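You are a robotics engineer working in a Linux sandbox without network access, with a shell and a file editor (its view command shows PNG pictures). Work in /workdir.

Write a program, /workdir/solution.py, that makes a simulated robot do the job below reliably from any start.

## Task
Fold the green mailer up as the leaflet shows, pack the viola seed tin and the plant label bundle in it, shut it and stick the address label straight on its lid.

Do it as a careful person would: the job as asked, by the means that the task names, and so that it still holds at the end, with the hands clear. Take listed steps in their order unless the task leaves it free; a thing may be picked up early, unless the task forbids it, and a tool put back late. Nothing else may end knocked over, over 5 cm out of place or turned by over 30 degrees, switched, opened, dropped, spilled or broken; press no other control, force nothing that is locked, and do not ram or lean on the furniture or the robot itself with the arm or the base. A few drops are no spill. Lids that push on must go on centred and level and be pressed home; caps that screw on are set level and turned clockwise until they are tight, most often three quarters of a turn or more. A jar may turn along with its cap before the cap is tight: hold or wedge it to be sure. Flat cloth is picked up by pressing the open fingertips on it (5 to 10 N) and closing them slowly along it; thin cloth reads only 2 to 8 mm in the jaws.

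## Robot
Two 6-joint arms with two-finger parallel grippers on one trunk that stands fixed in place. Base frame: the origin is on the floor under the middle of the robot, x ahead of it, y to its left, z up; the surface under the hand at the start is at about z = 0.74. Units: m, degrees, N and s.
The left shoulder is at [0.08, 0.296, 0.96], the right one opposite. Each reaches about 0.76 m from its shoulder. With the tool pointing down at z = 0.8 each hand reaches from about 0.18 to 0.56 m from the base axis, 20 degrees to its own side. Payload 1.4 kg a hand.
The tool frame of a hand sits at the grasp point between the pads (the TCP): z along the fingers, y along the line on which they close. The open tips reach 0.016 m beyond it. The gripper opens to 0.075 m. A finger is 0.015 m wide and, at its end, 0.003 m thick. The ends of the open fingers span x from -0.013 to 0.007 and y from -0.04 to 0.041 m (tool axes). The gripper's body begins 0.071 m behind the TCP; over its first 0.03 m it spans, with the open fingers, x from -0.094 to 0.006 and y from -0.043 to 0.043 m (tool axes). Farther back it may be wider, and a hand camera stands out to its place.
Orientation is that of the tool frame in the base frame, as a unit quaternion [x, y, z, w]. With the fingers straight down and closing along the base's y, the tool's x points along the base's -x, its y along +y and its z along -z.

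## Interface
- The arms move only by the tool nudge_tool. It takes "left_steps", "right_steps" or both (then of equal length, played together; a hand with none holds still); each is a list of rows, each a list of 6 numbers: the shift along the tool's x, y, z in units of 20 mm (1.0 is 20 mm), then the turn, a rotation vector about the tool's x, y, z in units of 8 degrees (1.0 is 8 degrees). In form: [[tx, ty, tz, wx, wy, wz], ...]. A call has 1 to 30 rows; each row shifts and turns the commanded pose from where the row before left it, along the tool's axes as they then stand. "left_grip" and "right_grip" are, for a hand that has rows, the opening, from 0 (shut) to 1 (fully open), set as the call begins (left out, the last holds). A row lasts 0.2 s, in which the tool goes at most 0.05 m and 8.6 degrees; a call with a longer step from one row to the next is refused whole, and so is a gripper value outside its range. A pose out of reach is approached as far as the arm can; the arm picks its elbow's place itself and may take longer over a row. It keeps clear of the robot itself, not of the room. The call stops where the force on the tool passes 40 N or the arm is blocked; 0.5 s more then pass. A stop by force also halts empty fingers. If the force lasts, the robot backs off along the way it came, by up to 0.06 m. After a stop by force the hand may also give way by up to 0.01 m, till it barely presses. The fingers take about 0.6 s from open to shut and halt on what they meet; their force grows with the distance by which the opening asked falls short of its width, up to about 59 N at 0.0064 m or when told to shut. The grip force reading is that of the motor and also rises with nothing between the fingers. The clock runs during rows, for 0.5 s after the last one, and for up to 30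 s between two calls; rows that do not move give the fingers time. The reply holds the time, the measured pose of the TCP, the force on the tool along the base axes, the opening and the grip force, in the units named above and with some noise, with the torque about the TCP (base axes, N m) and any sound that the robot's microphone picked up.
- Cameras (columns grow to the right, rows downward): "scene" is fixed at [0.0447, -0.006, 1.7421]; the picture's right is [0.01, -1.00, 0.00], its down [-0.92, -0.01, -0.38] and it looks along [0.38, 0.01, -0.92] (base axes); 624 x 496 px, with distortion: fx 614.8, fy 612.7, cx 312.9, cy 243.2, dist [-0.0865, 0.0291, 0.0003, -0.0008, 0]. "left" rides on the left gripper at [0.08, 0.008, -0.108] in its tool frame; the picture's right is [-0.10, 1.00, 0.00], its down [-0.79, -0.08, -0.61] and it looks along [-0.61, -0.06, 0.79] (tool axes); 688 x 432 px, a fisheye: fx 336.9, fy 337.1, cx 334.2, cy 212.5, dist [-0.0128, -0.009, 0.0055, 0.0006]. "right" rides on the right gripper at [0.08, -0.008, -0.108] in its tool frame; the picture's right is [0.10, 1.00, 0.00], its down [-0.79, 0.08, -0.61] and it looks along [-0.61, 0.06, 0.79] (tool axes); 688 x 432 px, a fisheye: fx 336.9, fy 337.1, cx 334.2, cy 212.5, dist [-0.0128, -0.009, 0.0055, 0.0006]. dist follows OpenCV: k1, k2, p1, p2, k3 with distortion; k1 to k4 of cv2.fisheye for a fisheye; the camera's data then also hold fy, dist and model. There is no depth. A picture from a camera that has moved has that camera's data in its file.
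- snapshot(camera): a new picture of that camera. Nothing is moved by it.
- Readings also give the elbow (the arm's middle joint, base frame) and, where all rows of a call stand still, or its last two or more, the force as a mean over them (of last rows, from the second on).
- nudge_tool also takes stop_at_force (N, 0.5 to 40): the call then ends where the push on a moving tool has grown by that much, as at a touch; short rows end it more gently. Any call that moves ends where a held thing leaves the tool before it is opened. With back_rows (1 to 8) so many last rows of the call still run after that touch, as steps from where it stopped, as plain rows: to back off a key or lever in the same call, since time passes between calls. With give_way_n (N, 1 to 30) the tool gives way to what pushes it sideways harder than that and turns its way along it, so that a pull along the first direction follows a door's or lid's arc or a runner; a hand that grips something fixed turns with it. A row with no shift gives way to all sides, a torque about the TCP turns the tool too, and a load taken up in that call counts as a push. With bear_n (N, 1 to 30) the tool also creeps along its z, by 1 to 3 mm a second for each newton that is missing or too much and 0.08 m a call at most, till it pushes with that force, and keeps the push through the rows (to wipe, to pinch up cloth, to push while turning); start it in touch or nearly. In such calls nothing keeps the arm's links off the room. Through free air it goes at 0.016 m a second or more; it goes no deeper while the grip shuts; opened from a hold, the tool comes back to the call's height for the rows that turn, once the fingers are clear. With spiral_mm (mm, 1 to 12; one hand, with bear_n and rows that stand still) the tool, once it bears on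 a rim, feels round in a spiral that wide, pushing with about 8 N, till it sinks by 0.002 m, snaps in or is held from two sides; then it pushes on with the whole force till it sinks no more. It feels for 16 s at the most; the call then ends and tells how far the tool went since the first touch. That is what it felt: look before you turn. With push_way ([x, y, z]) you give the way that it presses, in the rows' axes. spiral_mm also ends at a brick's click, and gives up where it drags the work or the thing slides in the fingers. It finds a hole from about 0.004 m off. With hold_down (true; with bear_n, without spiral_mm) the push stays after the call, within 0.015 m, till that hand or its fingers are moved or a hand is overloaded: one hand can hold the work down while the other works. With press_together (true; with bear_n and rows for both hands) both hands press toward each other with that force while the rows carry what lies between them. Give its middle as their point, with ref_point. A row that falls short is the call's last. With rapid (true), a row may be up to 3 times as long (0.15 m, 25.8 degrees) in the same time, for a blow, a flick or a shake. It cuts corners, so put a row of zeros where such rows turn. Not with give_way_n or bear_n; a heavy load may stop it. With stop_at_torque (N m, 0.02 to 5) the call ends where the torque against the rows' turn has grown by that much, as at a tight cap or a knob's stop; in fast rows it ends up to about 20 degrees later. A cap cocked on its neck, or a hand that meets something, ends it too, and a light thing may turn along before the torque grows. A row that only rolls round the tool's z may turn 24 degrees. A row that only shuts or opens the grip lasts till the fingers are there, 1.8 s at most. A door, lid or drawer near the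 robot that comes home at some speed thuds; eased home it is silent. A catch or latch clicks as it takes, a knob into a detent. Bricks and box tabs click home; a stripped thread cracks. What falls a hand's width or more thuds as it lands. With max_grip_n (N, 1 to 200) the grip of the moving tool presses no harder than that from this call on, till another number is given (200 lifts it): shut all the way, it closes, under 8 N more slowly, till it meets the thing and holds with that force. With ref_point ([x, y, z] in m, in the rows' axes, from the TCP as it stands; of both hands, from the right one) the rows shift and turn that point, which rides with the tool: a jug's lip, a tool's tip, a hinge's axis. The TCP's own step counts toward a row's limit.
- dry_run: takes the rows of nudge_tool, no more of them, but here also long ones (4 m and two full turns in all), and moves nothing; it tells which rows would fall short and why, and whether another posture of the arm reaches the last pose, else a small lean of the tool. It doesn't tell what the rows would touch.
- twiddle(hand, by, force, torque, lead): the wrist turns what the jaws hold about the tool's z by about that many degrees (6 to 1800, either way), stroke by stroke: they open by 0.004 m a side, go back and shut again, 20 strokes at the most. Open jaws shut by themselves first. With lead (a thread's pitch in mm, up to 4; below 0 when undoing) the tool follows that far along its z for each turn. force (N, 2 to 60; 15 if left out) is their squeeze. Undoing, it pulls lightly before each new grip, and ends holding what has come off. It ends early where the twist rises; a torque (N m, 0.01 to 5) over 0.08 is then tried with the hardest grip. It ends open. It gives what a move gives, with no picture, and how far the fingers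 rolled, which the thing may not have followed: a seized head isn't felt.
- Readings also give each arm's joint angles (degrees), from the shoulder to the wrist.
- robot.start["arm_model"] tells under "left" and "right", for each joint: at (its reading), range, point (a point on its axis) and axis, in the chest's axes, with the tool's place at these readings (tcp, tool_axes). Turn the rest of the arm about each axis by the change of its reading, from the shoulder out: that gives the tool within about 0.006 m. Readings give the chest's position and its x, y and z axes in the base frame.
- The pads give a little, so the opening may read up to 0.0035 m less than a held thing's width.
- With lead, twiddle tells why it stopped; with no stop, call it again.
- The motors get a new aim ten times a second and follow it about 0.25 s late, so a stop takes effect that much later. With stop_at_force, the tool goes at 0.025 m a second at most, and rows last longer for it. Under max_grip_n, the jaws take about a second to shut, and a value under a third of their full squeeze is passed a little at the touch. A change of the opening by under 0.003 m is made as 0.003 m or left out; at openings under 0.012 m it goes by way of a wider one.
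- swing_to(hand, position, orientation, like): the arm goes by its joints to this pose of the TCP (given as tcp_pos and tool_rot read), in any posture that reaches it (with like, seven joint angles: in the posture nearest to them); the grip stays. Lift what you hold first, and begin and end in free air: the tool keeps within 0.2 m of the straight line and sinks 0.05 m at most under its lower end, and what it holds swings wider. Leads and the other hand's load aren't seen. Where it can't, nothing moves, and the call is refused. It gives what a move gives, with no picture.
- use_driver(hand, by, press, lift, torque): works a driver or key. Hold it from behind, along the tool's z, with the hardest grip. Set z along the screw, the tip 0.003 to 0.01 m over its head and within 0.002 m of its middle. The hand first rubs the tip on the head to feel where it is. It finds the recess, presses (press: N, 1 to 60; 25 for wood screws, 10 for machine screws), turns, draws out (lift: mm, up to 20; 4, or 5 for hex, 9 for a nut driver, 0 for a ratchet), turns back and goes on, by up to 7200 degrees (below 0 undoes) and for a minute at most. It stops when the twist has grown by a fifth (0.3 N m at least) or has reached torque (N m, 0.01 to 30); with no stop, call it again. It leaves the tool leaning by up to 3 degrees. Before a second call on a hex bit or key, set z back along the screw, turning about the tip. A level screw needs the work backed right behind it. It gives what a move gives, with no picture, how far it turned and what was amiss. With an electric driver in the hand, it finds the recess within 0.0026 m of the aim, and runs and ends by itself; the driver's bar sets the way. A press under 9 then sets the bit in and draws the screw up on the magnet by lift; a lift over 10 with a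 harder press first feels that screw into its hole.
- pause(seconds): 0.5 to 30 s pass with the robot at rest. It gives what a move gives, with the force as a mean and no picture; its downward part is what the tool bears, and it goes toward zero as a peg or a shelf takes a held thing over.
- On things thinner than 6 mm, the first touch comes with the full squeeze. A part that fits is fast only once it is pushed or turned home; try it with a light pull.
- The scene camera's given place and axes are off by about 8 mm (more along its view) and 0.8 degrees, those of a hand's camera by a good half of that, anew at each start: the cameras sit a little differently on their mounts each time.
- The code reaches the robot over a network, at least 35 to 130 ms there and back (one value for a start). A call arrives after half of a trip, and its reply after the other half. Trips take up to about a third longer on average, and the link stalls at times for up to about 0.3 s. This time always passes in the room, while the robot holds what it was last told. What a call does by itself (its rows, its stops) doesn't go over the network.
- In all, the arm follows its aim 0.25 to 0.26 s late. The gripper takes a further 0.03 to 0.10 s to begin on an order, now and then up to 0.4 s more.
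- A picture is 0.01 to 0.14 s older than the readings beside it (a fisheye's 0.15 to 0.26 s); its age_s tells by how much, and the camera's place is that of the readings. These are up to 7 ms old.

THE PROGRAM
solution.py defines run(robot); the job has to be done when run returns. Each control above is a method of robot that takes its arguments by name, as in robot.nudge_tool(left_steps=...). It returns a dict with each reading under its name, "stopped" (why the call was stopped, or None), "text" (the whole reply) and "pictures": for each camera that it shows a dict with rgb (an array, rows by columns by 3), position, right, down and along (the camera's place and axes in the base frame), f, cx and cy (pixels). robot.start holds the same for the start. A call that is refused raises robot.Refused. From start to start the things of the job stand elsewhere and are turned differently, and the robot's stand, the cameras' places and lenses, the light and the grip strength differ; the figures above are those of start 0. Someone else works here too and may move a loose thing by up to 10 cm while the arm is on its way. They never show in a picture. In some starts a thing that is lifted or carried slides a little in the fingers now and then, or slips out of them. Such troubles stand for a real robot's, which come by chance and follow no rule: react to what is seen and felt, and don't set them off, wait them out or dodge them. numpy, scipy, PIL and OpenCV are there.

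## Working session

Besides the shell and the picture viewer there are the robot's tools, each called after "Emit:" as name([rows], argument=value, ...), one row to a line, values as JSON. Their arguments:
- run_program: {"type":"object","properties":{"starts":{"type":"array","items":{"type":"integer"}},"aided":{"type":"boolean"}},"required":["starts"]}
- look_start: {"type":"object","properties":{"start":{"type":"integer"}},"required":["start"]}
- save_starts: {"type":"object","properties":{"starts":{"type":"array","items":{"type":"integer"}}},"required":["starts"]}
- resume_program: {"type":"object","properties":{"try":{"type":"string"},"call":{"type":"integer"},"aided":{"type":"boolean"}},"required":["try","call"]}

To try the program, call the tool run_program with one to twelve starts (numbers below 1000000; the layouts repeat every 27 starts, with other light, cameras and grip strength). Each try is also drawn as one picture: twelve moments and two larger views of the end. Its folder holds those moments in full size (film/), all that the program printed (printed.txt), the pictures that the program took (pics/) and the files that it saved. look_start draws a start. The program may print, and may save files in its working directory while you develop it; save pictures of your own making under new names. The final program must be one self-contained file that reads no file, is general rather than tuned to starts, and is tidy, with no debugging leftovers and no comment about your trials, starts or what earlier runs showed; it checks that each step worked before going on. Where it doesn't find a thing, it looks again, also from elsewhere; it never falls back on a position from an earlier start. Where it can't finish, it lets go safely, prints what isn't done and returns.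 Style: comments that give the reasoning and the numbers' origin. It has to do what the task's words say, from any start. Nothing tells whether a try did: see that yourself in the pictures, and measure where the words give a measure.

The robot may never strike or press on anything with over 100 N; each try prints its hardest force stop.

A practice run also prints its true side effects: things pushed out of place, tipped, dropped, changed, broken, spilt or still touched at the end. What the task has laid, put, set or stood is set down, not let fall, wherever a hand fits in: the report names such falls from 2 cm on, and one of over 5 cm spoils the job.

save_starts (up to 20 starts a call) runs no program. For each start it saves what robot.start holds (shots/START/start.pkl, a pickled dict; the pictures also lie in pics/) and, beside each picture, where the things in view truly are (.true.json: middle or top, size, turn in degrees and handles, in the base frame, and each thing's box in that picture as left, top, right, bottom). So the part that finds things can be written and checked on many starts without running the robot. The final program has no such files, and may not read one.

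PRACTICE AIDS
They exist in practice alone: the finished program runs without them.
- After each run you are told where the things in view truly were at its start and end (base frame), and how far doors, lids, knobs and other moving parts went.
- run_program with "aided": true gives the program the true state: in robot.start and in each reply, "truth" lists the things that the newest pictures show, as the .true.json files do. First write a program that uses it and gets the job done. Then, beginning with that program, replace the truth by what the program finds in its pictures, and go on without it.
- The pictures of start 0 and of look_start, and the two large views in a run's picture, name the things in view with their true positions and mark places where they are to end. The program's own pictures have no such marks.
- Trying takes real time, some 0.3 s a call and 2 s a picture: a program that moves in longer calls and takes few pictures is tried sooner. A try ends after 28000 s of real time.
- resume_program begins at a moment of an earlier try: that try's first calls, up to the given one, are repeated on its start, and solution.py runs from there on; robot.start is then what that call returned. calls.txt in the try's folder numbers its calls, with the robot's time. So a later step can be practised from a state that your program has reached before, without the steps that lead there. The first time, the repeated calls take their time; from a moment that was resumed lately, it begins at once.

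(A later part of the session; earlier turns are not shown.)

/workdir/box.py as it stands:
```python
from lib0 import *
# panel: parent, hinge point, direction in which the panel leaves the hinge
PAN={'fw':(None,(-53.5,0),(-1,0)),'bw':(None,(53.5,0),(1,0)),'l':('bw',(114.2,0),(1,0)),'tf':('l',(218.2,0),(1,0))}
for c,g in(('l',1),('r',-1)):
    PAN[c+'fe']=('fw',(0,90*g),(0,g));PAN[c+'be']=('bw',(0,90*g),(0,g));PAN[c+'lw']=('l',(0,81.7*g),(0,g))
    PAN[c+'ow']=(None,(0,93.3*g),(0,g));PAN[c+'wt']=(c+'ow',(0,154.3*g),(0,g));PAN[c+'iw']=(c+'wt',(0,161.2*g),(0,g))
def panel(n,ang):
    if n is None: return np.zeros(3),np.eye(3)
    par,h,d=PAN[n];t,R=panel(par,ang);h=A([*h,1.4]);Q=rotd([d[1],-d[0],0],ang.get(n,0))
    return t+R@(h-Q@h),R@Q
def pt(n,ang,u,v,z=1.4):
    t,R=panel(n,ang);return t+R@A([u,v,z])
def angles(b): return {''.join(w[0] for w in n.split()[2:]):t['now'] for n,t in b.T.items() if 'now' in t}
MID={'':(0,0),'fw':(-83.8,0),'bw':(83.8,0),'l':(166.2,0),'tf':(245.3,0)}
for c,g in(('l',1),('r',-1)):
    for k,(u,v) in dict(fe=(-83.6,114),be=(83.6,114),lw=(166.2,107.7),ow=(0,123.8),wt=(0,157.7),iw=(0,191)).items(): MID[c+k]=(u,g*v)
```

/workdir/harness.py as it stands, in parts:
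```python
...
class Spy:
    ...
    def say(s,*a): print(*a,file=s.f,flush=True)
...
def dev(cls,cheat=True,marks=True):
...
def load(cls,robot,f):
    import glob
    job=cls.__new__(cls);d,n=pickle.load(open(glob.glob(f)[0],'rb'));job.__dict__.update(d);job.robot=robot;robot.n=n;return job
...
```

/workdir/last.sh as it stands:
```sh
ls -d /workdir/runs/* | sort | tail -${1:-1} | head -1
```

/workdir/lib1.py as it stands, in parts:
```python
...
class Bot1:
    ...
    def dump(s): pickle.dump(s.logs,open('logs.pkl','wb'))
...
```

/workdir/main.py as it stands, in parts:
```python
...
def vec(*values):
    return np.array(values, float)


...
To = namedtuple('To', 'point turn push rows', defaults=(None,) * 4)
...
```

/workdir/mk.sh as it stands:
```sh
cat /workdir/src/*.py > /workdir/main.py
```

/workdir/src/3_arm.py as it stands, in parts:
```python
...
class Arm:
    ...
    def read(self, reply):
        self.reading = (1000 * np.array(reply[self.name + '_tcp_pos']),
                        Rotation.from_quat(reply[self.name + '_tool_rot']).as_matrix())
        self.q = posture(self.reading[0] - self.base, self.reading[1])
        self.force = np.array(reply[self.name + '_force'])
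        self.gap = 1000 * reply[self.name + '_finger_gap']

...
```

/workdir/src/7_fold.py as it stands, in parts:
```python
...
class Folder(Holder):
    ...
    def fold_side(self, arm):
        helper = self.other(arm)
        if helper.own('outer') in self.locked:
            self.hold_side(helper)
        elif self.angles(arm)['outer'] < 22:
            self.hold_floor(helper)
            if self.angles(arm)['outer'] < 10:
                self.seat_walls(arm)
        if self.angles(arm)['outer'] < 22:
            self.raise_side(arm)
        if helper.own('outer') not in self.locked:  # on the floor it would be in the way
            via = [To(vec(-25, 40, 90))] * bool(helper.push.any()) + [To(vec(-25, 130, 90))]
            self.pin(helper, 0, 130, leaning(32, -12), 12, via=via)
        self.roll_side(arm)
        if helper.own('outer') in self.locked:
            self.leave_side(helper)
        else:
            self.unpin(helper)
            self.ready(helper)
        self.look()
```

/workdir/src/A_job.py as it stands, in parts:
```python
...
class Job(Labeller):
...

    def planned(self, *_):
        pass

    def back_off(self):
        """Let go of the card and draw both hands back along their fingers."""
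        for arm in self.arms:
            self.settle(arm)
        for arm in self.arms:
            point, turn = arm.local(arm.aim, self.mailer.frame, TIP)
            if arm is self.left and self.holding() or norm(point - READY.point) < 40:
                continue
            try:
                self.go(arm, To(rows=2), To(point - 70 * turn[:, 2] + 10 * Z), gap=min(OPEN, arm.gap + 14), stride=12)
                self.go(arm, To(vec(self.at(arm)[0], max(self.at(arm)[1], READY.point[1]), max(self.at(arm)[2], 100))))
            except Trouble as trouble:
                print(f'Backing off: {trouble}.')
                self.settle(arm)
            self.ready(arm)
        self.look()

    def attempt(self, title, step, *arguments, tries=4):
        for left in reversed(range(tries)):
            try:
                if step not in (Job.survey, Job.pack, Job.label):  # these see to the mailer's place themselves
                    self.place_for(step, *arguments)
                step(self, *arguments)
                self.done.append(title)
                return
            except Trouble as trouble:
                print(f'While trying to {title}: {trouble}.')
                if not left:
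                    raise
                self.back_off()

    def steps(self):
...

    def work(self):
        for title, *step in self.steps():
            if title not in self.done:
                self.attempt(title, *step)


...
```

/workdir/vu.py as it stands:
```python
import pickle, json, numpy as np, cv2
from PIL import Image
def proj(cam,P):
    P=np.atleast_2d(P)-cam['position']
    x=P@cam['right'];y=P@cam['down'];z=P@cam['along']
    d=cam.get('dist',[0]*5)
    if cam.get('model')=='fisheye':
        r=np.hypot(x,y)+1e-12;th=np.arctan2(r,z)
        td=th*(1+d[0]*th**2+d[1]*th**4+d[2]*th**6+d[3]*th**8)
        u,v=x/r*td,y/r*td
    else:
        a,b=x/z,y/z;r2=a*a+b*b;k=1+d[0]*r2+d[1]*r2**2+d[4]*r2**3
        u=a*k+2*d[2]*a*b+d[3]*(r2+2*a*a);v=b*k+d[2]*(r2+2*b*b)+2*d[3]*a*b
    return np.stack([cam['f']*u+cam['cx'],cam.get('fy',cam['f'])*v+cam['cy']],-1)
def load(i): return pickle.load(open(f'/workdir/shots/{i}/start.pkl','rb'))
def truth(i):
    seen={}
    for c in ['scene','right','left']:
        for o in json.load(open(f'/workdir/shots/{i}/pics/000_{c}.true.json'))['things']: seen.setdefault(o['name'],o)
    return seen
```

```bash
cd /workdir && cat pl.py && cat solution.py && cat pv.py && cat tv.py | head -40
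```

```text
"offline planner test on all layouts, with a room made from truth + the start picture"
from harness import *
from vu import load as ld,truth
import pickle
NAMES_L=['card','path','floor']+[a+b for a in 'LR' for b in('j0','j1','j2','j3','j4','j5','chest','room','edge')]
def lacks(n,i): return ' '.join(f'{k}={v:.0f}' for k,v in zip(NAMES_L,n.lacks[:,i]) if v>=1.5)
class Off(Job):
    def notice(s,*a): pass
    def planned(s,n,poses,best,sh): s.last=(poses[best],lacks(n,best),sh[best])
def simulate(j):
    out=[]
    def go(s,*a): s.mailer=Mailer(a[-1],s.mailer.angles)
    for title,step,*args in j.steps()[1:]:
        if step is Job.pack: step,args,kw=Packer.stow,(args[0],10),dict(elbow_room=55)
        elif step is Job.label: step,kw=Labeller.stick,{}
        else: kw={}
        before=j.mailer.pose.copy();ways=j.ways_to_shift
        class W:
            def __init__(s,f): s.f=f
            def __call__(s,job,*a): return s.f(job,*a) if isinstance(job,Rehearsal) else go(job,*a)
        j.ways_to_shift=lambda:[(W(w[0]),*w[1:]) for w in ways()]
        j.place_for(step,*args,**kw);del j.ways_to_shift
        r=Rehearsal(j,step,*args);j.mailer=Mailer(j.mailer.pose,r.mailer.angles);j.locked=r.locked
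        if step is Packer.stow: del j.room.places[args[0]];j.room.times_bare+=2*(j.room.CELLS[...,1]>100)*(j.room.CELLS[...,1]<430)*(j.room.obstacles[400]>10)
        moved=norm(before-j.mailer.pose)>0
        if moved or j.last[1]: out.append(f"{len(out) and ''}{title.split(' ',2)[0][0]}-{title.split(' ',2)[2][:11]}:{tuple(int(x) for x in j.mailer.pose) if moved else ''} {j.last[1]}")
    return out
if __name__=='__main__':
  for n in sys.argv[1:]:
    D=pickle.load(open(f'/workdir/runs/092_start{n}/survey.pkl','rb'));P=[unslim(d) for d in D['survey']]
    class R: start=ld(int(n))
    j=Off(R);d,_=pickle.load(open(f'/workdir/runs/092_start{n}/cal.ck','rb'));j.left.errors=d['left'].errors;j.right.errors=d['right'].errors;j.mailer=d['mailer']
    j.room=Room(P);j.pictures=P[-1:]
    for th in j.loose:
        for p in P: p.arm=None
        Surveyor.notice(j,th,[p for p in P if not p.fisheye][::-1])
    t=time.time();print(n,j.mailer.pose.round(),' | '.join(simulate(j)),round(time.time()-t))
import sys;sys.path.insert(0,'/workdir')
from harness import *
def run(robot):
    spy=Spy(robot)
    def f():
        j=dev(Labeller)(spy);L,R=j.arms
        P=j.calibrate();save(j,'cal');D=dict(survey=[slim(p) for p in P],pose=j.mailer.pose,hover={})
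        j.look();D['true']=j.truth.pose
        for th,n in((TIN,'viola seed tin'),(BUNDLE,'plant label bundle')):
            fr=j.true_frame(n);pitch,turn=j.grip_for(fr)
            j.go(L,To(GRIP_HEIGHT*Z-90*turn[:,2],turn),frame=fr,gap=min(75,th.width+22),stride=35,still=1)
            D['hover'][n]=[slim(j.picture('left')),slim(j.picture('scene'))]
            j.go(L,To(j.aimed_at(L)+50*Z))
        o,ax=j.true_frame('address label',LABEL_Z);fr=o,ax*(np.sign(ax[0,0])*vec(1,1,0)+Z)
        j.go(R,To(vec(-LABEL_LENGTH/2-60,0,60),on_label(42)),frame=fr,gap=34,stride=35,still=1)
        D['hover']['address label']=[slim(j.picture('right')),slim(j.picture('scene'))]
        D['T']=spy.T;pickle.dump(D,open('survey.pkl','wb'))
    guard(spy,f)
"pv.py run idx...: tile pictures of a run (indices into its sorted pics, negatives from the end)"
import sys,glob
from dev import *
d=glob.glob(f'/workdir/runs/{sys.argv[1]}*')[0];f=sorted(glob.glob(d+'/pics/*.png'),key=lambda x:int(x.split('/')[-1].split('_')[0]))
ims=[cv2.imread(f[int(i)])[...,::-1] for i in sys.argv[2:]];print([f[int(i)].split('/')[-1] for i in sys.argv[2:]])
save(tile(ims,2))
"tv.py run:n ... overlay of tracker (red) on recorded looks"
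from tk import *
from dev import save,tile
ims=[]
for a in sys.argv[1:]:
    r,n=a.split(':');l=[l for _,l in looks([r]) if l['n']==int(n)][0]
    P=[unslim(d) for d in l['pictures']];m=Mailer(*l['got']) if 'got' in l else refit(Mailer(*l['prior']),P,l['spans'],())
    for p in P[-3:]:
        im=overlay(p,m);c=np.clip(p.pixels(m.dots()).mean(0),(210,160),(im.shape[1]-210,im.shape[0]-160)).astype(int);ims.append(im[c[1]-160:c[1]+160,c[0]-210:c[0]+210])
save(tile(ims,3))
```

```bash
cd /workdir && cat >> harness.py <<'EOF'
LACKS=['card','path','floor']+[a+b for a in 'LR' for b in('j0','j1','j2','j3','j4','j5','chest','room','edge')]
def lacks(n,i): return ' '.join(f'{k}={v:.0f}' for k,v in zip(LACKS,n.lacks[:,i]) if v>=1.5)
class Stop(Exception): pass
def devjob(marks=True,until=None,troubles=99):
    class J(dev(Job,False,marks)):
        def planned(s,n,poses,best,sh):
            if best or lacks(n,0): s.robot.say('   plan',poses[0].round(),lacks(n,0),*(['->',poses[best],lacks(n,best),f'shift {sh[best]:.0f}'] if best else []))
        def attempt(s,title,*a,**k):
            i=len(s.done)
            if until is not None and i>until: raise Stop
            if i: save(s,f's{i}',title)
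            return super().attempt(title,*a,**k)
        def report(s,text):
            s.robot.say(s.robot.n,'TROUBLE',text);print(s.robot.n,text);s.ntroubles=getattr(s,'ntroubles',0)+1
            if s.ntroubles>troubles: raise Stop
    return J
def save(job,name,title=''):
    d={k:v for k,v in job.__dict__.items() if k not in('robot','ntroubles') and not callable(v)}
    d['pictures']=d.get('pictures',[])[:1]
    pickle.dump((d,job.robot.n),open(f'{name}.ck','wb'));job.robot.say('==',name,title,'call',job.robot.n,'clock',job.robot.clock)
def guard(spy,f):
    try: f()
    except Stop: pass
    except Exception: spy.say(traceback.format_exc()[-700:]);print('CRASH')
    finally: pickle.dump(spy.logs,open('logs.pkl','wb'));pickle.dump(spy.looks,open('looks.pkl','wb'))
def full(robot,ck=None,**k):
    spy=Spy(robot);J=devjob(**k)
    def f():
        j=load(J,spy,f'/workdir/runs/{ck[0]}*/{ck[1]}.ck') if ck else J(spy)
        j.finish()
    guard(spy,f)
EOF
python - <<'EOF'
import re
s=open('/workdir/src/A_job.py').read()
s=s.replace("print(f'Backing off: {trouble}.')","self.report(f'While backing off: {trouble}.')")
s=s.replace("print(f'While trying to {title}: {trouble}.')","self.report(f'While trying to {title}: {trouble}.')")
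s=s.replace('''    def planned(self, *_):
        pass
''','''    def planned(self, *_):
        pass

    def report(self, text):
        print(text)
''')
s=s[:s.index('    def work(self):')]+'''    def finish(self):
        try:
            for title, *step in self.steps():
                if title not in self.done:
                    self.attempt(title, *step)
            print('The mailer is folded, packed, shut and labelled.')
        except Trouble:
            print('Not done:', ', '.join(title for title, *_ in self.steps() if title not in self.done))


def run(robot):
    Job(robot).finish()
'''
open('/workdir/src/A_job.py','w').write(s)
EOF
sh mk.sh; cat > solution.py <<'EOF'
import sys;sys.path.insert(0,'/workdir')
from harness import *
def run(robot): full(robot,troubles=1)
EOF
python -c "import solution"; du -sh runs; df -h /workdir | tail -1
```

```text
3.0G	runs
/dev/vda        252G  4.5G   77G   6% /
```

Emit:
run_program(starts=[18], aided=true)

```text
start 18: the program ran to its end; ended at 157 s after 93 calls; force stops 0; side effects: none; picture: runs/093_start18/film.png
truly, at the start (base frame, m): green mailer middle [0.361, 0.026, 0.741], turned -80.0 degrees; viola seed tin middle [0.336, 0.333, 0.748], turned -84.0 degrees; green mailer inside top [0.365, 0.027, 0.743], turned -80.0 degrees; plant label bundle middle [0.573, 0.271, 0.748], turned 88.0 degrees; address label middle [0.583, -0.3, 0.815], turned -84.0 degrees; green mailer left inner wall middle [0.327, 0.214, 0.741], turned to 0.0 degrees (shut 90.0, open 0.0); green mailer left wall top middle [0.333, 0.182, 0.741], turned to 0.0 degrees (shut 90.0, open 0.0); green mailer left outer wall middle [0.339, 0.148, 0.741], turned to -0.0 degrees (shut 90.0, open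 0.0); green mailer left front ear middle [0.259, 0.123, 0.741], turned to -0.0 degrees (shut 90.0, open 0.0); green mailer left back ear middle [0.422, 0.152, 0.741], turned to 0.0 degrees (shut 90.0, open 0.0); green mailer right front ear middle [0.3, -0.1, 0.741], turned to -0.0 degrees (shut 90.0, open 0.0); green mailer front wall middle [0.278, 0.011, 0.741], turned to 0.0 degrees (shut 90.0, open 0.0); green mailer right outer wall middle [0.383, -0.096, 0.741], turned to -0.0 degrees (shut 90.0, open 0.0); green mailer right wall top middle [0.389, -0.129, 0.741], turned to 0.0 degrees (shut 90.0, open 0.0); green mailer right inner wall middle [0.395, -0.162, 0.741], turned to 0.0 degrees (shut 90.0, open 0.0); green mailer left lid wing middle [0.506, 0.158, 0.741], turned to 0.0 degrees (shut 90.0, open 0.0)
truly, at the end (base frame, m): green mailer middle [0.361, 0.026, 0.741], turned -80.0 degrees; viola seed tin middle [0.336, 0.333, 0.748], turned -84.0 degrees; green mailer inside top [0.365, 0.027, 0.743], turned -80.0 degrees; plant label bundle middle [0.573, 0.271, 0.748], turned 88.0 degrees; address label middle [0.583, -0.3, 0.815], turned -84.0 degrees; green mailer left inner wall middle [0.327, 0.214, 0.742], turned to -0.0 degrees (shut 90.0, open 0.0); green mailer right inner wall middle [0.396, -0.162, 0.742], turned to -0.0 degrees (shut 90.0, open 0.0); green mailer left wall top middle [0.333, 0.182, 0.742], turned to -0.0 degrees (shut 90.0, open 0.0); green mailer right wall top middle [0.39, -0.129, 0.742], turned to -0.0 degrees (shut 90.0, open 0.0); green mailer left outer wall middle [0.339, 0.148, 0.742], turned to 0.0 degrees (shut 90.0, open 0.0); green mailer right outer wall middle [0.384, -0.096, 0.742], turned to 0.1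 degrees (shut 90.0, open 0.0); green mailer right back ear middle [0.453, -0.072, 0.764], turned to 0.3 degrees (shut 90.0, open 0.0); green mailer left back ear middle [0.412, 0.151, 0.764], turned to 0.2 degrees (shut 90.0, open 0.0); green mailer left front ear middle [0.26, 0.123, 0.742], turned to -0.0 degrees (shut 90.0, open 0.0); green mailer right front ear middle [0.301, -0.1, 0.742], turned to 0.1 degrees (shut 90.0, open 0.0); green mailer left lid wing middle [0.461, 0.149, 0.834], turned to 24.9 degrees (shut 90.0, open 0.0)
truly, parts that move: green mailer left inner wall turns from 90 (shut) to 0 (open) degrees: 0 at the start, 0 to 0 on the way, -0 at the end; green mailer left wall top turns from 90 (shut) to 0 (open) degrees: 0 at the start, 0 to 0 on the way, -0 at the end; green mailer left outer wall turns from 90 (shut) to 0 (open) degrees: -0 at the start, -0 to -0 on the way, 0 at the end; green mailer left front ear turns from 90 (shut) to 0 (open) degrees: -0 at the start, -0 to -0 on the way, -0 at the end; green mailer left back ear turns from 90 (shut) to 0 (open) degrees: 0 at the start, 0 to 0.2 on the way, 0.2 at the end; green mailer right front ear turns from 90 (shut) to 0 (open) degrees: -0 at the start, -0 to 0.1 on the way, 0.1 at the end; green mailer front wall turns from 90 (shut) to 0 (open) degrees: 0 at the start, 0 to 0 on the way, 0 at the end; green mailer right outer wall turns from 90 (shut) to 0 (open) degrees: -0 at the start, -0 to 0.1 on the way, 0.1 at the end
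CRASH
```

```bash
cd /workdir && cat $(sh last.sh)/log.txt
```

```text
== s1 lift the back wall call 59 clock 83.7
63 LOOK [362  24  10] 
68   edge5  | d [0. 0.] 0 L[189  96  15][-5 -3  2]g75.1 R[141  44  -4][-9  2 -7]g30.3
71   prised llw=71 | d [0. 0.] 0 L[188  61  63][-6 -2  1]g75.1 R[140  45  -5][-10   3  -8]g30.3
74 LOOK [365  24  10] llw=34
79 LOOK [365  24  10] 
83   pinched  | d [-3.  1.] 0 L[169  96  14][-1 -2  1]g2.7 R[ 1 47 -3][-4  2 -6]g0.0
85   top bw=94 llw=5 | d [-3.  1.] 0 L[ 37 104 113][-2  2 -4]g2.4 R[ 1 47 -3][-4  2 -6]g0.0
93 LOOK [362  22  10] bw=49 llw=26
== s2 fold the back wall call 93 clock 156.7
s.py", line 104, in attempt
    return super().attempt(title,*a,**k)
           ~~~~~~~~~~~~~~~^^^^^^^^^^^^^^
  File "/workdir/main.py", line 1913, in attempt
    self.place_for(step, *arguments)
    ~~~~~~~~~~~~~~^^^^^^^^^^^^^^^^^^
  File "/workdir/main.py", line 1870, in place_for
    needs, ways = Rehearsal(self, step, *arguments), self.ways_to_shift()
                                                     ~~~~~~~~~~~~~~~~~~^^
  File "/workdir/main.py", line 1221, in ways_to_shift
    grips = [(vec(0, 135, 0), 18)] + [(vec(0, 135, 0), 0)] * (back < 60)
                                     ~~~~~~~~~~~~~~~~~~~~~~^~~~~~~~~~~~~
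TypeError: can't multiply sequence by non-int of type 'numpy.bool'
```

```bash
cd /workdir && python - <<'EOF'
s=open('/workdir/src/7_fold.py').read()
s=s.replace("""        grips = [(vec(0, 135, 0), 18)] + [(vec(0, 135, 0), 0)] * (back < 60)
""","""        grips = [(vec(0, 135, 0), lean) for lean in (0, 18) if lean or back < 60]
""")
s=s.replace("[To(vec(-25, 40, 90))] * bool(helper.push.any())","[To(vec(-25, 40, 90))] * int(helper.push.any())")
open('/workdir/src/7_fold.py','w').write(s)
EOF
sh mk.sh; cat > solution.py <<'EOF'
import sys;sys.path.insert(0,'/workdir')
from harness import *
def run(robot): full(robot,('093','s2'),troubles=1)
EOF
```

```text
(no output)
```

Emit:
resume_program(try="093_start18", call=93, aided=true)

```text
start 18: the program ran to its end; ended at 656 s after 218 calls; force stops 1, the hardest at 40 N; side effects: sp box right side is still touched; picture: runs/094_start18/film.png
truly, at the start (base frame, m): green mailer middle [0.361, 0.026, 0.741], turned -80.0 degrees; viola seed tin middle [0.336, 0.333, 0.748], turned -84.0 degrees; green mailer inside top [0.365, 0.027, 0.743], turned -80.0 degrees; plant label bundle middle [0.573, 0.271, 0.748], turned 88.0 degrees; address label middle [0.583, -0.3, 0.815], turned -84.0 degrees; green mailer left inner wall middle [0.327, 0.214, 0.741], turned to 0.0 degrees (shut 90.0, open 0.0); green mailer left wall top middle [0.333, 0.182, 0.741], turned to 0.0 degrees (shut 90.0, open 0.0); green mailer left outer wall middle [0.339, 0.148, 0.741], turned to -0.0 degrees (shut 90.0, open 0.0); green mailer left front ear middle [0.259, 0.123, 0.741], turned to -0.0 degrees (shut 90.0, open 0.0); green mailer left back ear middle [0.422, 0.152, 0.741], turned to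 0.0 degrees (shut 90.0, open 0.0); green mailer right front ear middle [0.3, -0.1, 0.741], turned to -0.0 degrees (shut 90.0, open 0.0); green mailer front wall middle [0.278, 0.011, 0.741], turned to 0.0 degrees (shut 90.0, open 0.0); green mailer right outer wall middle [0.383, -0.096, 0.741], turned to -0.0 degrees (shut 90.0, open 0.0); green mailer right wall top middle [0.389, -0.129, 0.741], turned to 0.0 degrees (shut 90.0, open 0.0); green mailer right inner wall middle [0.395, -0.162, 0.741], turned to 0.0 degrees (shut 90.0, open 0.0); green mailer left lid wing middle [0.506, 0.158, 0.741], turned to 0.0 degrees (shut 90.0, open 0.0)
truly, at the end (base frame, m): green mailer middle [0.461, -0.004, 0.741], turned -80.0 degrees; viola seed tin middle [0.336, 0.333, 0.748], turned -84.0 degrees; green mailer inside top [0.464, -0.003, 0.743], turned -80.0 degrees; plant label bundle middle [0.573, 0.271, 0.748], turned 88.0 degrees; address label middle [0.583, -0.3, 0.815], turned -84.0 degrees; green mailer right outer wall middle [0.481, -0.126, 0.741], turned to -0.1 degrees (shut 90.0, open 0.0); green mailer right wall top middle [0.487, -0.16, 0.741], turned to 1.7 degrees (shut 90.0, open 0.0); green mailer right front ear middle [0.446, -0.099, 0.771], turned to 87.1 degrees (shut 90.0, open 0.0); green mailer right back ear middle [0.508, -0.084, 0.773], turned to 98.6 degrees (shut 90.0, open 0.0); green mailer right inner wall middle [0.493, -0.192, 0.742], turned to -0.0 degrees (shut 90.0, open 0.0); green mailer left wall top middle [0.438, 0.126, 0.793], turned to 32.6 degrees (shut 90.0, open 0.0); green mailer right lid wing middle [0.535, -0.097, 0.854], turned to -1.2 degrees (shut 90.0, open 0.0); green mailer left inner wall middle [0.443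, 0.099, 0.809], turned to 70.2 degrees (shut 90.0, open 0.0); green mailer left lid wing middle [0.501, 0.109, 0.854], turned to -4.2 degrees (shut 90.0, open 0.0); green mailer front wall middle [0.407, -0.013, 0.772], turned to 88.5 degrees (shut 90.0, open 0.0); green mailer left outer wall middle [0.442, 0.107, 0.766], turned to 51.7 degrees (shut 90.0, open 0.0)
truly, parts that move: green mailer left inner wall turns from 90 (shut) to 0 (open) degrees: 0 at the start, -0.1 to 122.5 on the way, 70.2 at the end; green mailer left wall top turns from 90 (shut) to 0 (open) degrees: 0 at the start, 0 to 58.9 on the way, 32.6 at the end; green mailer left outer wall turns from 90 (shut) to 0 (open) degrees: -0 at the start, -9.4 to 90.6 on the way, 51.7 at the end; green mailer left front ear turns from 90 (shut) to 0 (open) degrees: -0 at the start, -31.7 to 161 on the way, 89.4 at the end; green mailer left back ear turns from 90 (shut) to 0 (open) degrees: 0 at the start, -27.8 to 168.6 on the way, 87.5 at the end; green mailer right front ear turns from 90 (shut) to 0 (open) degrees: -0 at the start, -31.3 to 152.4 on the way, 87.1 at the end; green mailer front wall turns from 90 (shut) to 0 (open) degrees: 0 at the start, 0 to 147.7 on the way, 88.5 at the end; green mailer right outer wall turns from 90 (shut) to 0 (open) degrees: -0 at the start, -0.6 to 3.6 on the way, -0.1 at the end
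235 While trying to fold the left side wall: a move stopped in row 1 (right hand): the force on the tool passed its limit at 40 N (the readings are from after the stop); the commanded pose is now the measured one.
311 While trying to fold the left side wall: the tabs of the left wall did not click.
```

```bash
cd /workdir && cat $(sh last.sh)/log.txt
```

```text
== s2 fold the back wall call 93 clock 0
   plan [362.  22.  10.] Lj2=7 -> [420. -30.   8.]  shift 11
100 LOOK [413 -22   9] bw=45
   plan [413. -22.   9.] Lj2=2
104 LOOK [414 -21   9] 
108   pinched l=3 bw=41 | d [-1.  2.] 0 L[128  99  88][-1  0 -3]g2.4 R[  6 143   0][-3  2 -3]g0.0
111   top llw=-32 rbe=-14 lbe=-14 | d [-0.  2.] 0 L[-50  98  56][ 5  0 12]g2.4 R[  7 143   0][-2  2 -3]g0.0
119 LOOK [411 -22  10] bw=88 l=8 llw=-3
== s3 fold the front wall call 119 clock 230.6
   plan [411. -22.  10.] Lj2=6 Lj5=2 -> [440. -20.   0.]  shift 9
126 LOOK [447 -21   3] 
130 LOOK [449 -19   3] bw=79
137   edge9  | d [-1.  2.] 0 L[-66 101  12][-4 -1  1]g75.1 R[13 39  2][-3 -3 -1]g75.1
140   prised lfe=68 | d [-1.  2.] 0 L[-66  72  57][-5  3  0]g74.8 R[14 42  2][-2  0 -1]g75.1
143 LOOK [448 -19   4] lfe=29
147   pinched lfe=37 | d [-0.  2.] 0 L[-89 104  13][-1  0  1]g2.0 R[15 42  2][-1  1 -1]g75.1
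149   top lfe=10 fw=98 row=3 low=-9 | d [8. 2.] 7 L[-51 103  39][-5 -5  4]g2.0 R[23 38  5][ 7 -4  2]g74.8
154 LOOK [458 -15   8] fw=51 bw=77 lfe=28 low=-0
158   pinched lfe=18 | d [1. 1.] 0 L[-71 105  30][ 0 -2 -1]g2.0 R[10 42  3][ 8 -4  0]g74.8
160   top lfe=-31 rfe=-24 fw=145 row=0 | d [-3. -1.] 2 L[-34 100  28][-9 -4  5]g3.4 R[24 42  4][22 -4  1]g75.1
169 LOOK [461 -15   5] fw=90 lfe=-4 rfe=-10
== s4 fold the right ears call 169 clock 345.6
   plan [461. -15.   5.] Rroom=4 -> [450. -10.   4.]  shift 9
176 LOOK [455 -12   4] rfe=-16 rlw=3
180 LOOK [456 -14   4] lbe=-12 POSE [ 1.1 -3.5 -0. ]
183   front_ear rfe=151 fw=76 | d [-1.  4.] 0 L[ 5 34  8][-1 -1  5]g40.8 R[-37  65  27][-5  2  1]g0.0
188 LOOK [457 -14   4] rfe=92 rlw=-0
191   back_ear rbe=164 bw=66 | d [-1.  4.] 0 L[ 5 34  8][-1 -1  5]g40.8 R[56 62 34][9 4 5]g0.0
196 LOOK [458 -14   4] tf=3 rbe=104 POSE [ 1.3 -3.4 -0.1]
== s5 fold the left ears call 198 clock 434.2
202 LOOK [458 -11   4] rfe=90
205   front_ear lfe=160 fw=72 rbe=99 | d [-1.  1.] 0 L[-43  60  30][-4 -3 -1]g0.0 R[ 5 37  4][-2  2  1]g40.8
210 LOOK [458 -12   4] lfe=93 rbe=104
213   back_ear lfe=96 rbe=99 bw=63 lbe=168 | d [-0.  1.] 0 L[58 59 32][6 1 3]g0.0 R[ 6 37  4][-1  2  1]g40.8
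218 LOOK [459 -12   4] bw=67 lfe=93 lbe=108 rbe=104 ERR lbe=108(101)
== s6 fold the left side wall call 220 clock 505.1
224 LOOK [460 -11   4] rfe=87
226   seat lfe=96 rfe=90 fw=93 rbe=99 lbe=101 | d [2. 2.] -1 L[-58  63  49][-2  1  2]g0.0 R[ 6 36  4][-1  3  1]g40.8
231   pinched llw=12 fw=89 | d [2. 2.] -1 L[ 87 101 108][-1  0 -4]g2.4 R[ 7 36  4][0 3 1]g40.8
233   seat l=15 bw=88 llw=-10 | d [-2.  3.] 3 L[ 41 106 112][ 6  4 -4]g2.4 R[ 6 35  4][-1  2  1]g40.8
  ! 235 stopped in row 1 (right hand): the force on the tool passed its limit at 40 N (the readings are from after the stop); the commande
235 TROUBLE While trying to fold the left side wall: a move stopped in row 1 (right hand): the force on the tool passed its limit at 40 N (the readings are from after the stop); the commanded pose is now the measured one.
246 LOOK [460 -12   7] l=8 rfe=86 lbe=107 llw=-4
250 LOOK [460 -11   7] fw=91 ERR lbe=108(101)
252   seat bw=85 lbe=101 | d [1. 3.] -1 L[-59  62  49][-3  0  2]g0.0 R[ 7 33  4][-1  0  1]g40.8
257   pinched fw=89 | d [1. 3.] -1 L[ 55 102 113][ 0  0 -4]g2.4 R[ 7 33  4][0 0 1]g40.8
259   seat l=15 llw=-10 | d [-2.  4.] 2 L[ 42 104 113][ 7  3 -3]g2.4 R[ 7 32  4][-1 -1  1]g40.8
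264 LOOK [459 -10   9] fw=91 l=8 lbe=108 llw=-3 ERR lbe=108(101)
271   edge9 fw=88 lbe=101 | d [0. 3.] 0 L[  5 183  15][-3  0  1]g75.1 R[ 7 29  5][-1 -6  2]g41.1
274   prised liw=18 | d [0. 3.] 0 L[  2 121  90][ -6 -12   0]g74.5 R[ 8 33  5][ 0 -2  2]g40.8
277 LOOK [461  -8   9] fw=91 lbe=107 lwt=6 liw=11 ERR lwt=6(0) liw=11(18)
281   pinched liw=28 fw=88 lbe=101 | d [-2.  1.] 0 L[  2 191  28][ 2 -1  1]g2.4 R[ 6 35  5][ 1 -2  2]g40.8
283   top liw=10 lwt=0 row=4 low=80 | d [-0. -1.] -1 L[  3  95 118][ 3  2 10]g2.4 R[ 7 35  6][ 2 -2  3]g40.8
288 LOOK [463  -8   9] fw=91 lbe=107 low=39 row=-0 lwt=8 ERR lbe=107(101) lwt=8(1)
293 LOOK [464  -8   9]  ERR lwt=8(1)
296   arc liw=71 lwt=45 low=91 lbe=101 | d [-2.  2.] 0 L[ 1 78 46][-2  6 -9]g50.3 R[ -1 130   7][0 0 4]g40.5
299   down liw=109 lwt=42 lfe=94 fw=88 lbe=92 | d [-2.  2.] 0 L[ 2 75 22][ 2 -2  5]g36.0 R[ -1 131   7][1 1 4]g40.5
301   squeezed liw=122 lwt=57 lfe=90 | d [-2.  2.] 0 L[ 4 90 21][4 0 6]g8.2 R[ -1 131   7][1 1 4]g40.5
304   10  | d [-2.  2.] 0 L[ 2 90 18][2 0 4]g8.2 R[ -1 131   7][1 1 4]g40.8
306   16  | d [-2.  2.] 0 L[ 2 90 17][2 0 3]g8.2 R[ -1 131   7][1 1 4]g40.8
308   22  | d [-2.  2.] 0 L[-3 94 11][-3  4 -3]g8.2 R[  0 131   7][1 1 4]g40.8
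311 TROUBLE While trying to fold the left side wall: the tabs of the left wall did not click.
```

```bash
cd /workdir && for r in 085 086; do echo $r; grep -E "edge|prised|pinched|top|arc|down|squeezed| 10 | 16 | 22 |heard|seat" runs/${r}_start18/log.txt | cut -c1-150 | tail -24; done; python - <<'EOF'
import pickle,numpy as np
L=pickle.load(open('/workdir/runs/094_start18/logs.pkl','rb'))
for name,k,r,n in L:
    if 222<=n<=236 and 'right_force' in r: print(n,name,list(k)[:3],r['right_force'],r['left_force'],r['right_tcp_pos'],r['left_tcp_pos'])
EOF
```

```text
085
64   edge3  | d [0. 0.] 0.0 L[191  94  15][-3 -4  3]g75.1 R[146  42  -1][-4  2 -4]g30.3
68   prised llw=76 | d [-0.  0.] 0.1 L[189  55  65][-4 -8  3]g75.1 R[142  43  -5][-8  3 -8]g30.3
80   pinched llw=36 | d [1. 0.] -0.1 L[168  95  15][-2 -3  2]g2.7 R[ 1 48 -3][-4  3 -6]g0.0
103   pinched bw=54 llw=22 | d [1. 0.] -0.1 L[109 100  99][-3  0 -2]g2.4 R[  8 141   0][-2  1 -3]g0.0
105   118 bw=116 llw=-16 | d [0. 0.] 0.0 L[ 10 103 103][ 3  2 -5]g2.4 R[  8 141   0][-2  1 -3]g0.0
126   edge9 bw=80 lbe=-15 rbe=-15 | d [1. 6.] 1.8 L[-65 103  11][-4  1  0]g75.1 R[18 40  1][-2  0 -2]g75.1
130   prised bw=80 lfe=79 lbe=-15 rbe=-15 | d [1. 6.] 1.9 L[-65  65  60][-4 -4  4]g74.8 R[18 39  1][-2 -1 -2]g75.1
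139   pinched bw=80 lfe=36 lbe=-15 rbe=-15 | d [ 0. -0.] -0.1 L[-91 104  14][-3  0  2]g2.0 R[15 46  1][-2 -1 -2]g75.1
150   pinched fw=51 bw=78 lfe=18 lbe=-15 rbe=-15 | d [ 1. -0.] -0.2 L[-70 106  31][ 1 -1  0]g2.0 R[14 46  2][-1 -2 -1]g74.8
152   top fw=136 bw=78 lfe=-29 lbe=-15 rbe=-15 | d [-1. -1.] 0.7 L[-34 102  32][-10  -3   8]g6.5 R[20 45  2][ 4 -2 -1]g75.1
086
222   seat fw=86 bw=87 l=15 lfe=89 rfe=99 lbe=98 rbe=103 llw=-10 | d [-3.  1.] 3.2 L[ 40 104 114][ 5  2 -3]g2.4 R[ 6 33  4][ 0 -1  1]g41.1
== checkpoint seated call 228 clock 451.9
234   edge5 fw=86 bw=86 l=6 lfe=89 rfe=99 lbe=98 rbe=103 llw=-5 | d [0. 0.] 0.0 L[  5 183  15][-4 -1  1]g75.1 R[ 8 34  4][ 0 -1  1]g41.1
238   prised fw=86 bw=86 l=6 lfe=89 rfe=99 lbe=98 rbe=103 llw=-5 liw=13 | d [ 0. -0.] 0.0 L[  4 121  90][ -4 -11   0]g75.1 R[ 9 34  4][ 1 -1  1]g41.1
246   pinched fw=86 bw=86 l=6 lfe=89 rfe=99 lbe=98 rbe=103 llw=-5 lwt=10 liw=24 | d [0. 1.] 0.2 L[ -2 191  27][-2 -1  1]g2.4 R[ 9 33  5][ 1 -2  2]g41.
262   arc fw=86 bw=87 l=5 lfe=90 rfe=99 lbe=98 rbe=103 llw=-5 low=90 lwt=66 liw=38 | d [ 0. -0.] -0.1 L[ 3 74 51][-1  2 -5]g50.3 R[  0 131   7][2 0 4]
265   down fw=86 bw=86 l=5 lfe=90 rfe=99 lbe=90 rbe=103 llw=-5 low=90 lwt=98 liw=51 | d [ 0. -0.] 0.0 L[ 4 72 23][ 4 -5  6]g36.0 R[  0 131   7][2 0 4]
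267   squeezed fw=86 bw=86 l=5 lfe=90 rfe=99 lbe=90 rbe=103 llw=-5 low=90 lwt=70 liw=111 | d [ 1. -0.] 0.0 L[ 5 86 24][ 5 -4  9]g8.5 R[  0 131   7][2 
270   10 fw=86 bw=86 l=5 lfe=90 rfe=99 lbe=90 rbe=103 llw=-5 low=90 lwt=74 liw=106 | d [ 1. -0.] 0.0 L[ 4 87 22][ 4 -3  8]g9.2 R[  1 131   7][2 0 4]g4
  ! 271 heard: click, click
272   16 fw=87 bw=87 l=5 lfe=90 rfe=99 lbe=90 rbe=103 llw=-5 low=90 lwt=82 liw=98 | d [ 1. -0.] -0.0 L[ 2 88 11][ 2 -2 -3]g9.5 R[  0 131   7][2 0 4]g4
274   22 fw=88 bw=89 l=5 lfe=90 rfe=99 lbe=90 rbe=103 llw=-5 low=90 lwt=82 liw=98 | d [ 1. -0.] 0.0 L[-2 90  3][ -2   0 -11]g9.2 R[  0 131   7][2 0 4]
288   edge9 fw=88 bw=88 l=4 lfe=90 rfe=99 lbe=90 rbe=103 llw=-4 low=90 lwt=82 liw=98 | d [-1. 13.] -0.3 L[ 1 98  7][ -4  11 -10]g8.8 R[  3 174  15][ -
290   thrust fw=88 bw=88 l=4 lfe=90 rfe=99 lbe=90 rbe=103 llw=-4 low=90 lwt=82 liw=98 | d [-2. 12.] -0.0 L[-2 96  8][-6 10 -9]g8.8 R[  3 174  15][-5 -
292   prised fw=87 bw=89 l=4 lfe=90 rfe=99 lbe=90 rbe=103 llw=-4 low=90 row=12 lwt=82 rwt=47 liw=98 riw=14 | d [-3. 13.] 0.2 L[-2 98  7][ -6  11 -10]g
300   pinched fw=88 bw=88 l=6 lfe=90 rfe=99 lbe=90 rbe=103 llw=-4 low=90 lwt=82 rwt=28 liw=99 riw=8 | d [-0. -2.] 0.2 L[ 1 83  8][-7  9 -9]g8.8 R[  2 
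302   up fw=82 bw=86 l=8 lfe=90 rfe=99 lbe=90 rbe=103 llw=-4 low=90 row=82 lwt=82 rwt=11 liw=98 riw=-4 | d [2. 2.] 1.7 L[ 1 84  8][-7 10 -9]g9.5 R[  6
310   arc fw=88 bw=88 l=4 lfe=90 rfe=99 lbe=90 rbe=103 llw=-4 low=90 row=90 lwt=81 rwt=94 liw=99 riw=11 | d [-1.  0.] -0.2 L[ 1 85  8][-9  8 -9]g8.8 R
313   down fw=88 bw=89 l=4 lfe=90 rfe=93 lbe=90 rbe=94 llw=-4 low=90 row=90 lwt=81 rwt=99 liw=99 riw=48 | d [-2.  1.] -0.7 L[ 0 87  7][-10   9 -10]g8.
315   squeezed fw=89 bw=89 lfe=90 rfe=90 lbe=90 rbe=90 llw=-4 low=90 row=90 lwt=82 rwt=69 liw=99 riw=111 | d [-2.  5.] 0.1 L[ 0 89  7][-11  12 -10]g8.
  ! 317 heard: click, click
318   10 fw=88 bw=89 lfe=90 rfe=90 lbe=90 rbe=90 llw=-4 low=90 row=90 lwt=82 rwt=81 liw=99 riw=100 | d [-2.  4.] 0.2 L[ 0 89  7][-11  12 -10]g8.8 R[ 5
320   16 fw=89 bw=89 l=4 lfe=90 rfe=90 lbe=90 rbe=90 llw=-4 low=90 row=90 lwt=82 rwt=82 liw=99 riw=99 | d [-2.  4.] 0.2 L[-1 89  7][-11  12 -10]g8.8 R
322   22 fw=88 bw=89 l=4 lfe=90 rfe=90 lbe=90 rbe=90 llw=-4 low=90 row=90 lwt=82 rwt=84 liw=99 riw=96 | d [-2.  4.] -0.1 L[-1 89  7][-11  11 -10]g8.8 
222 nudge_tool ['right_steps'] [-4.8, -0.4, 23.4] [-0.7, 0.3, 0.1] [0.454, -0.0417, 0.7588] [0.4208, 0.1925, 0.8721]
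225 nudge_tool ['left_grip', 'max_grip_n', 'left_steps'] [-4.3, -1.3, 23.2] [-4.0, -0.5, 0.7] [0.4547, -0.0416, 0.7587] [0.3921, 0.0549, 0.8006]
227 nudge_tool ['left_steps'] [-4.9, -1.2, 21.9] [-2.3, -0.2, -0.6] [0.4548, -0.0416, 0.7587] [0.4201, 0.1916, 0.8718]
228 nudge_tool ['left_grip', 'left_steps'] [-4.7, -0.3, 22.3] [-3.0, -1.2, -0.9] [0.4549, -0.0416, 0.7587] [0.5339, 0.1739, 0.8993]
229 nudge_tool ['left_steps'] [-4.4, -1.5, 22.6] [-0.8, 0.4, 0.5] [0.4549, -0.0416, 0.7587] [0.5382, 0.1134, 0.8546]
230 nudge_tool ['left_grip', 'max_grip_n', 'left_steps'] [-4.1, -0.7, 22.3] [-2.3, 0.4, -0.3] [0.455, -0.0415, 0.7587] [0.5376, 0.1131, 0.8505]
232 nudge_tool ['left_steps'] [-5.4, -0.6, 22.0] [5.4, 1.5, -2.4] [0.4542, -0.0405, 0.7585] [0.4929, 0.115, 0.8545]
234 nudge_tool ['left_steps'] [-6.3, -0.8, 24.9] [-3.8, 1.6, -1.7] [0.4542, -0.0404, 0.7587] [0.5011, 0.1172, 0.855]
235 nudge_tool ['left_grip', 'left_steps'] [0.0, -0.9, 0.3] [0.2, 0.1, 0.3] [0.4599, -0.0371, 0.7647] [0.5012, 0.1171, 0.8553]
236 swing_to ['hand', 'position', 'orientation'] [0.9, -0.1, 0.6] [0.6, 0.3, -1.1] [0.4598, -0.037, 0.7647] [0.5013, 0.1174, 0.8553]
```

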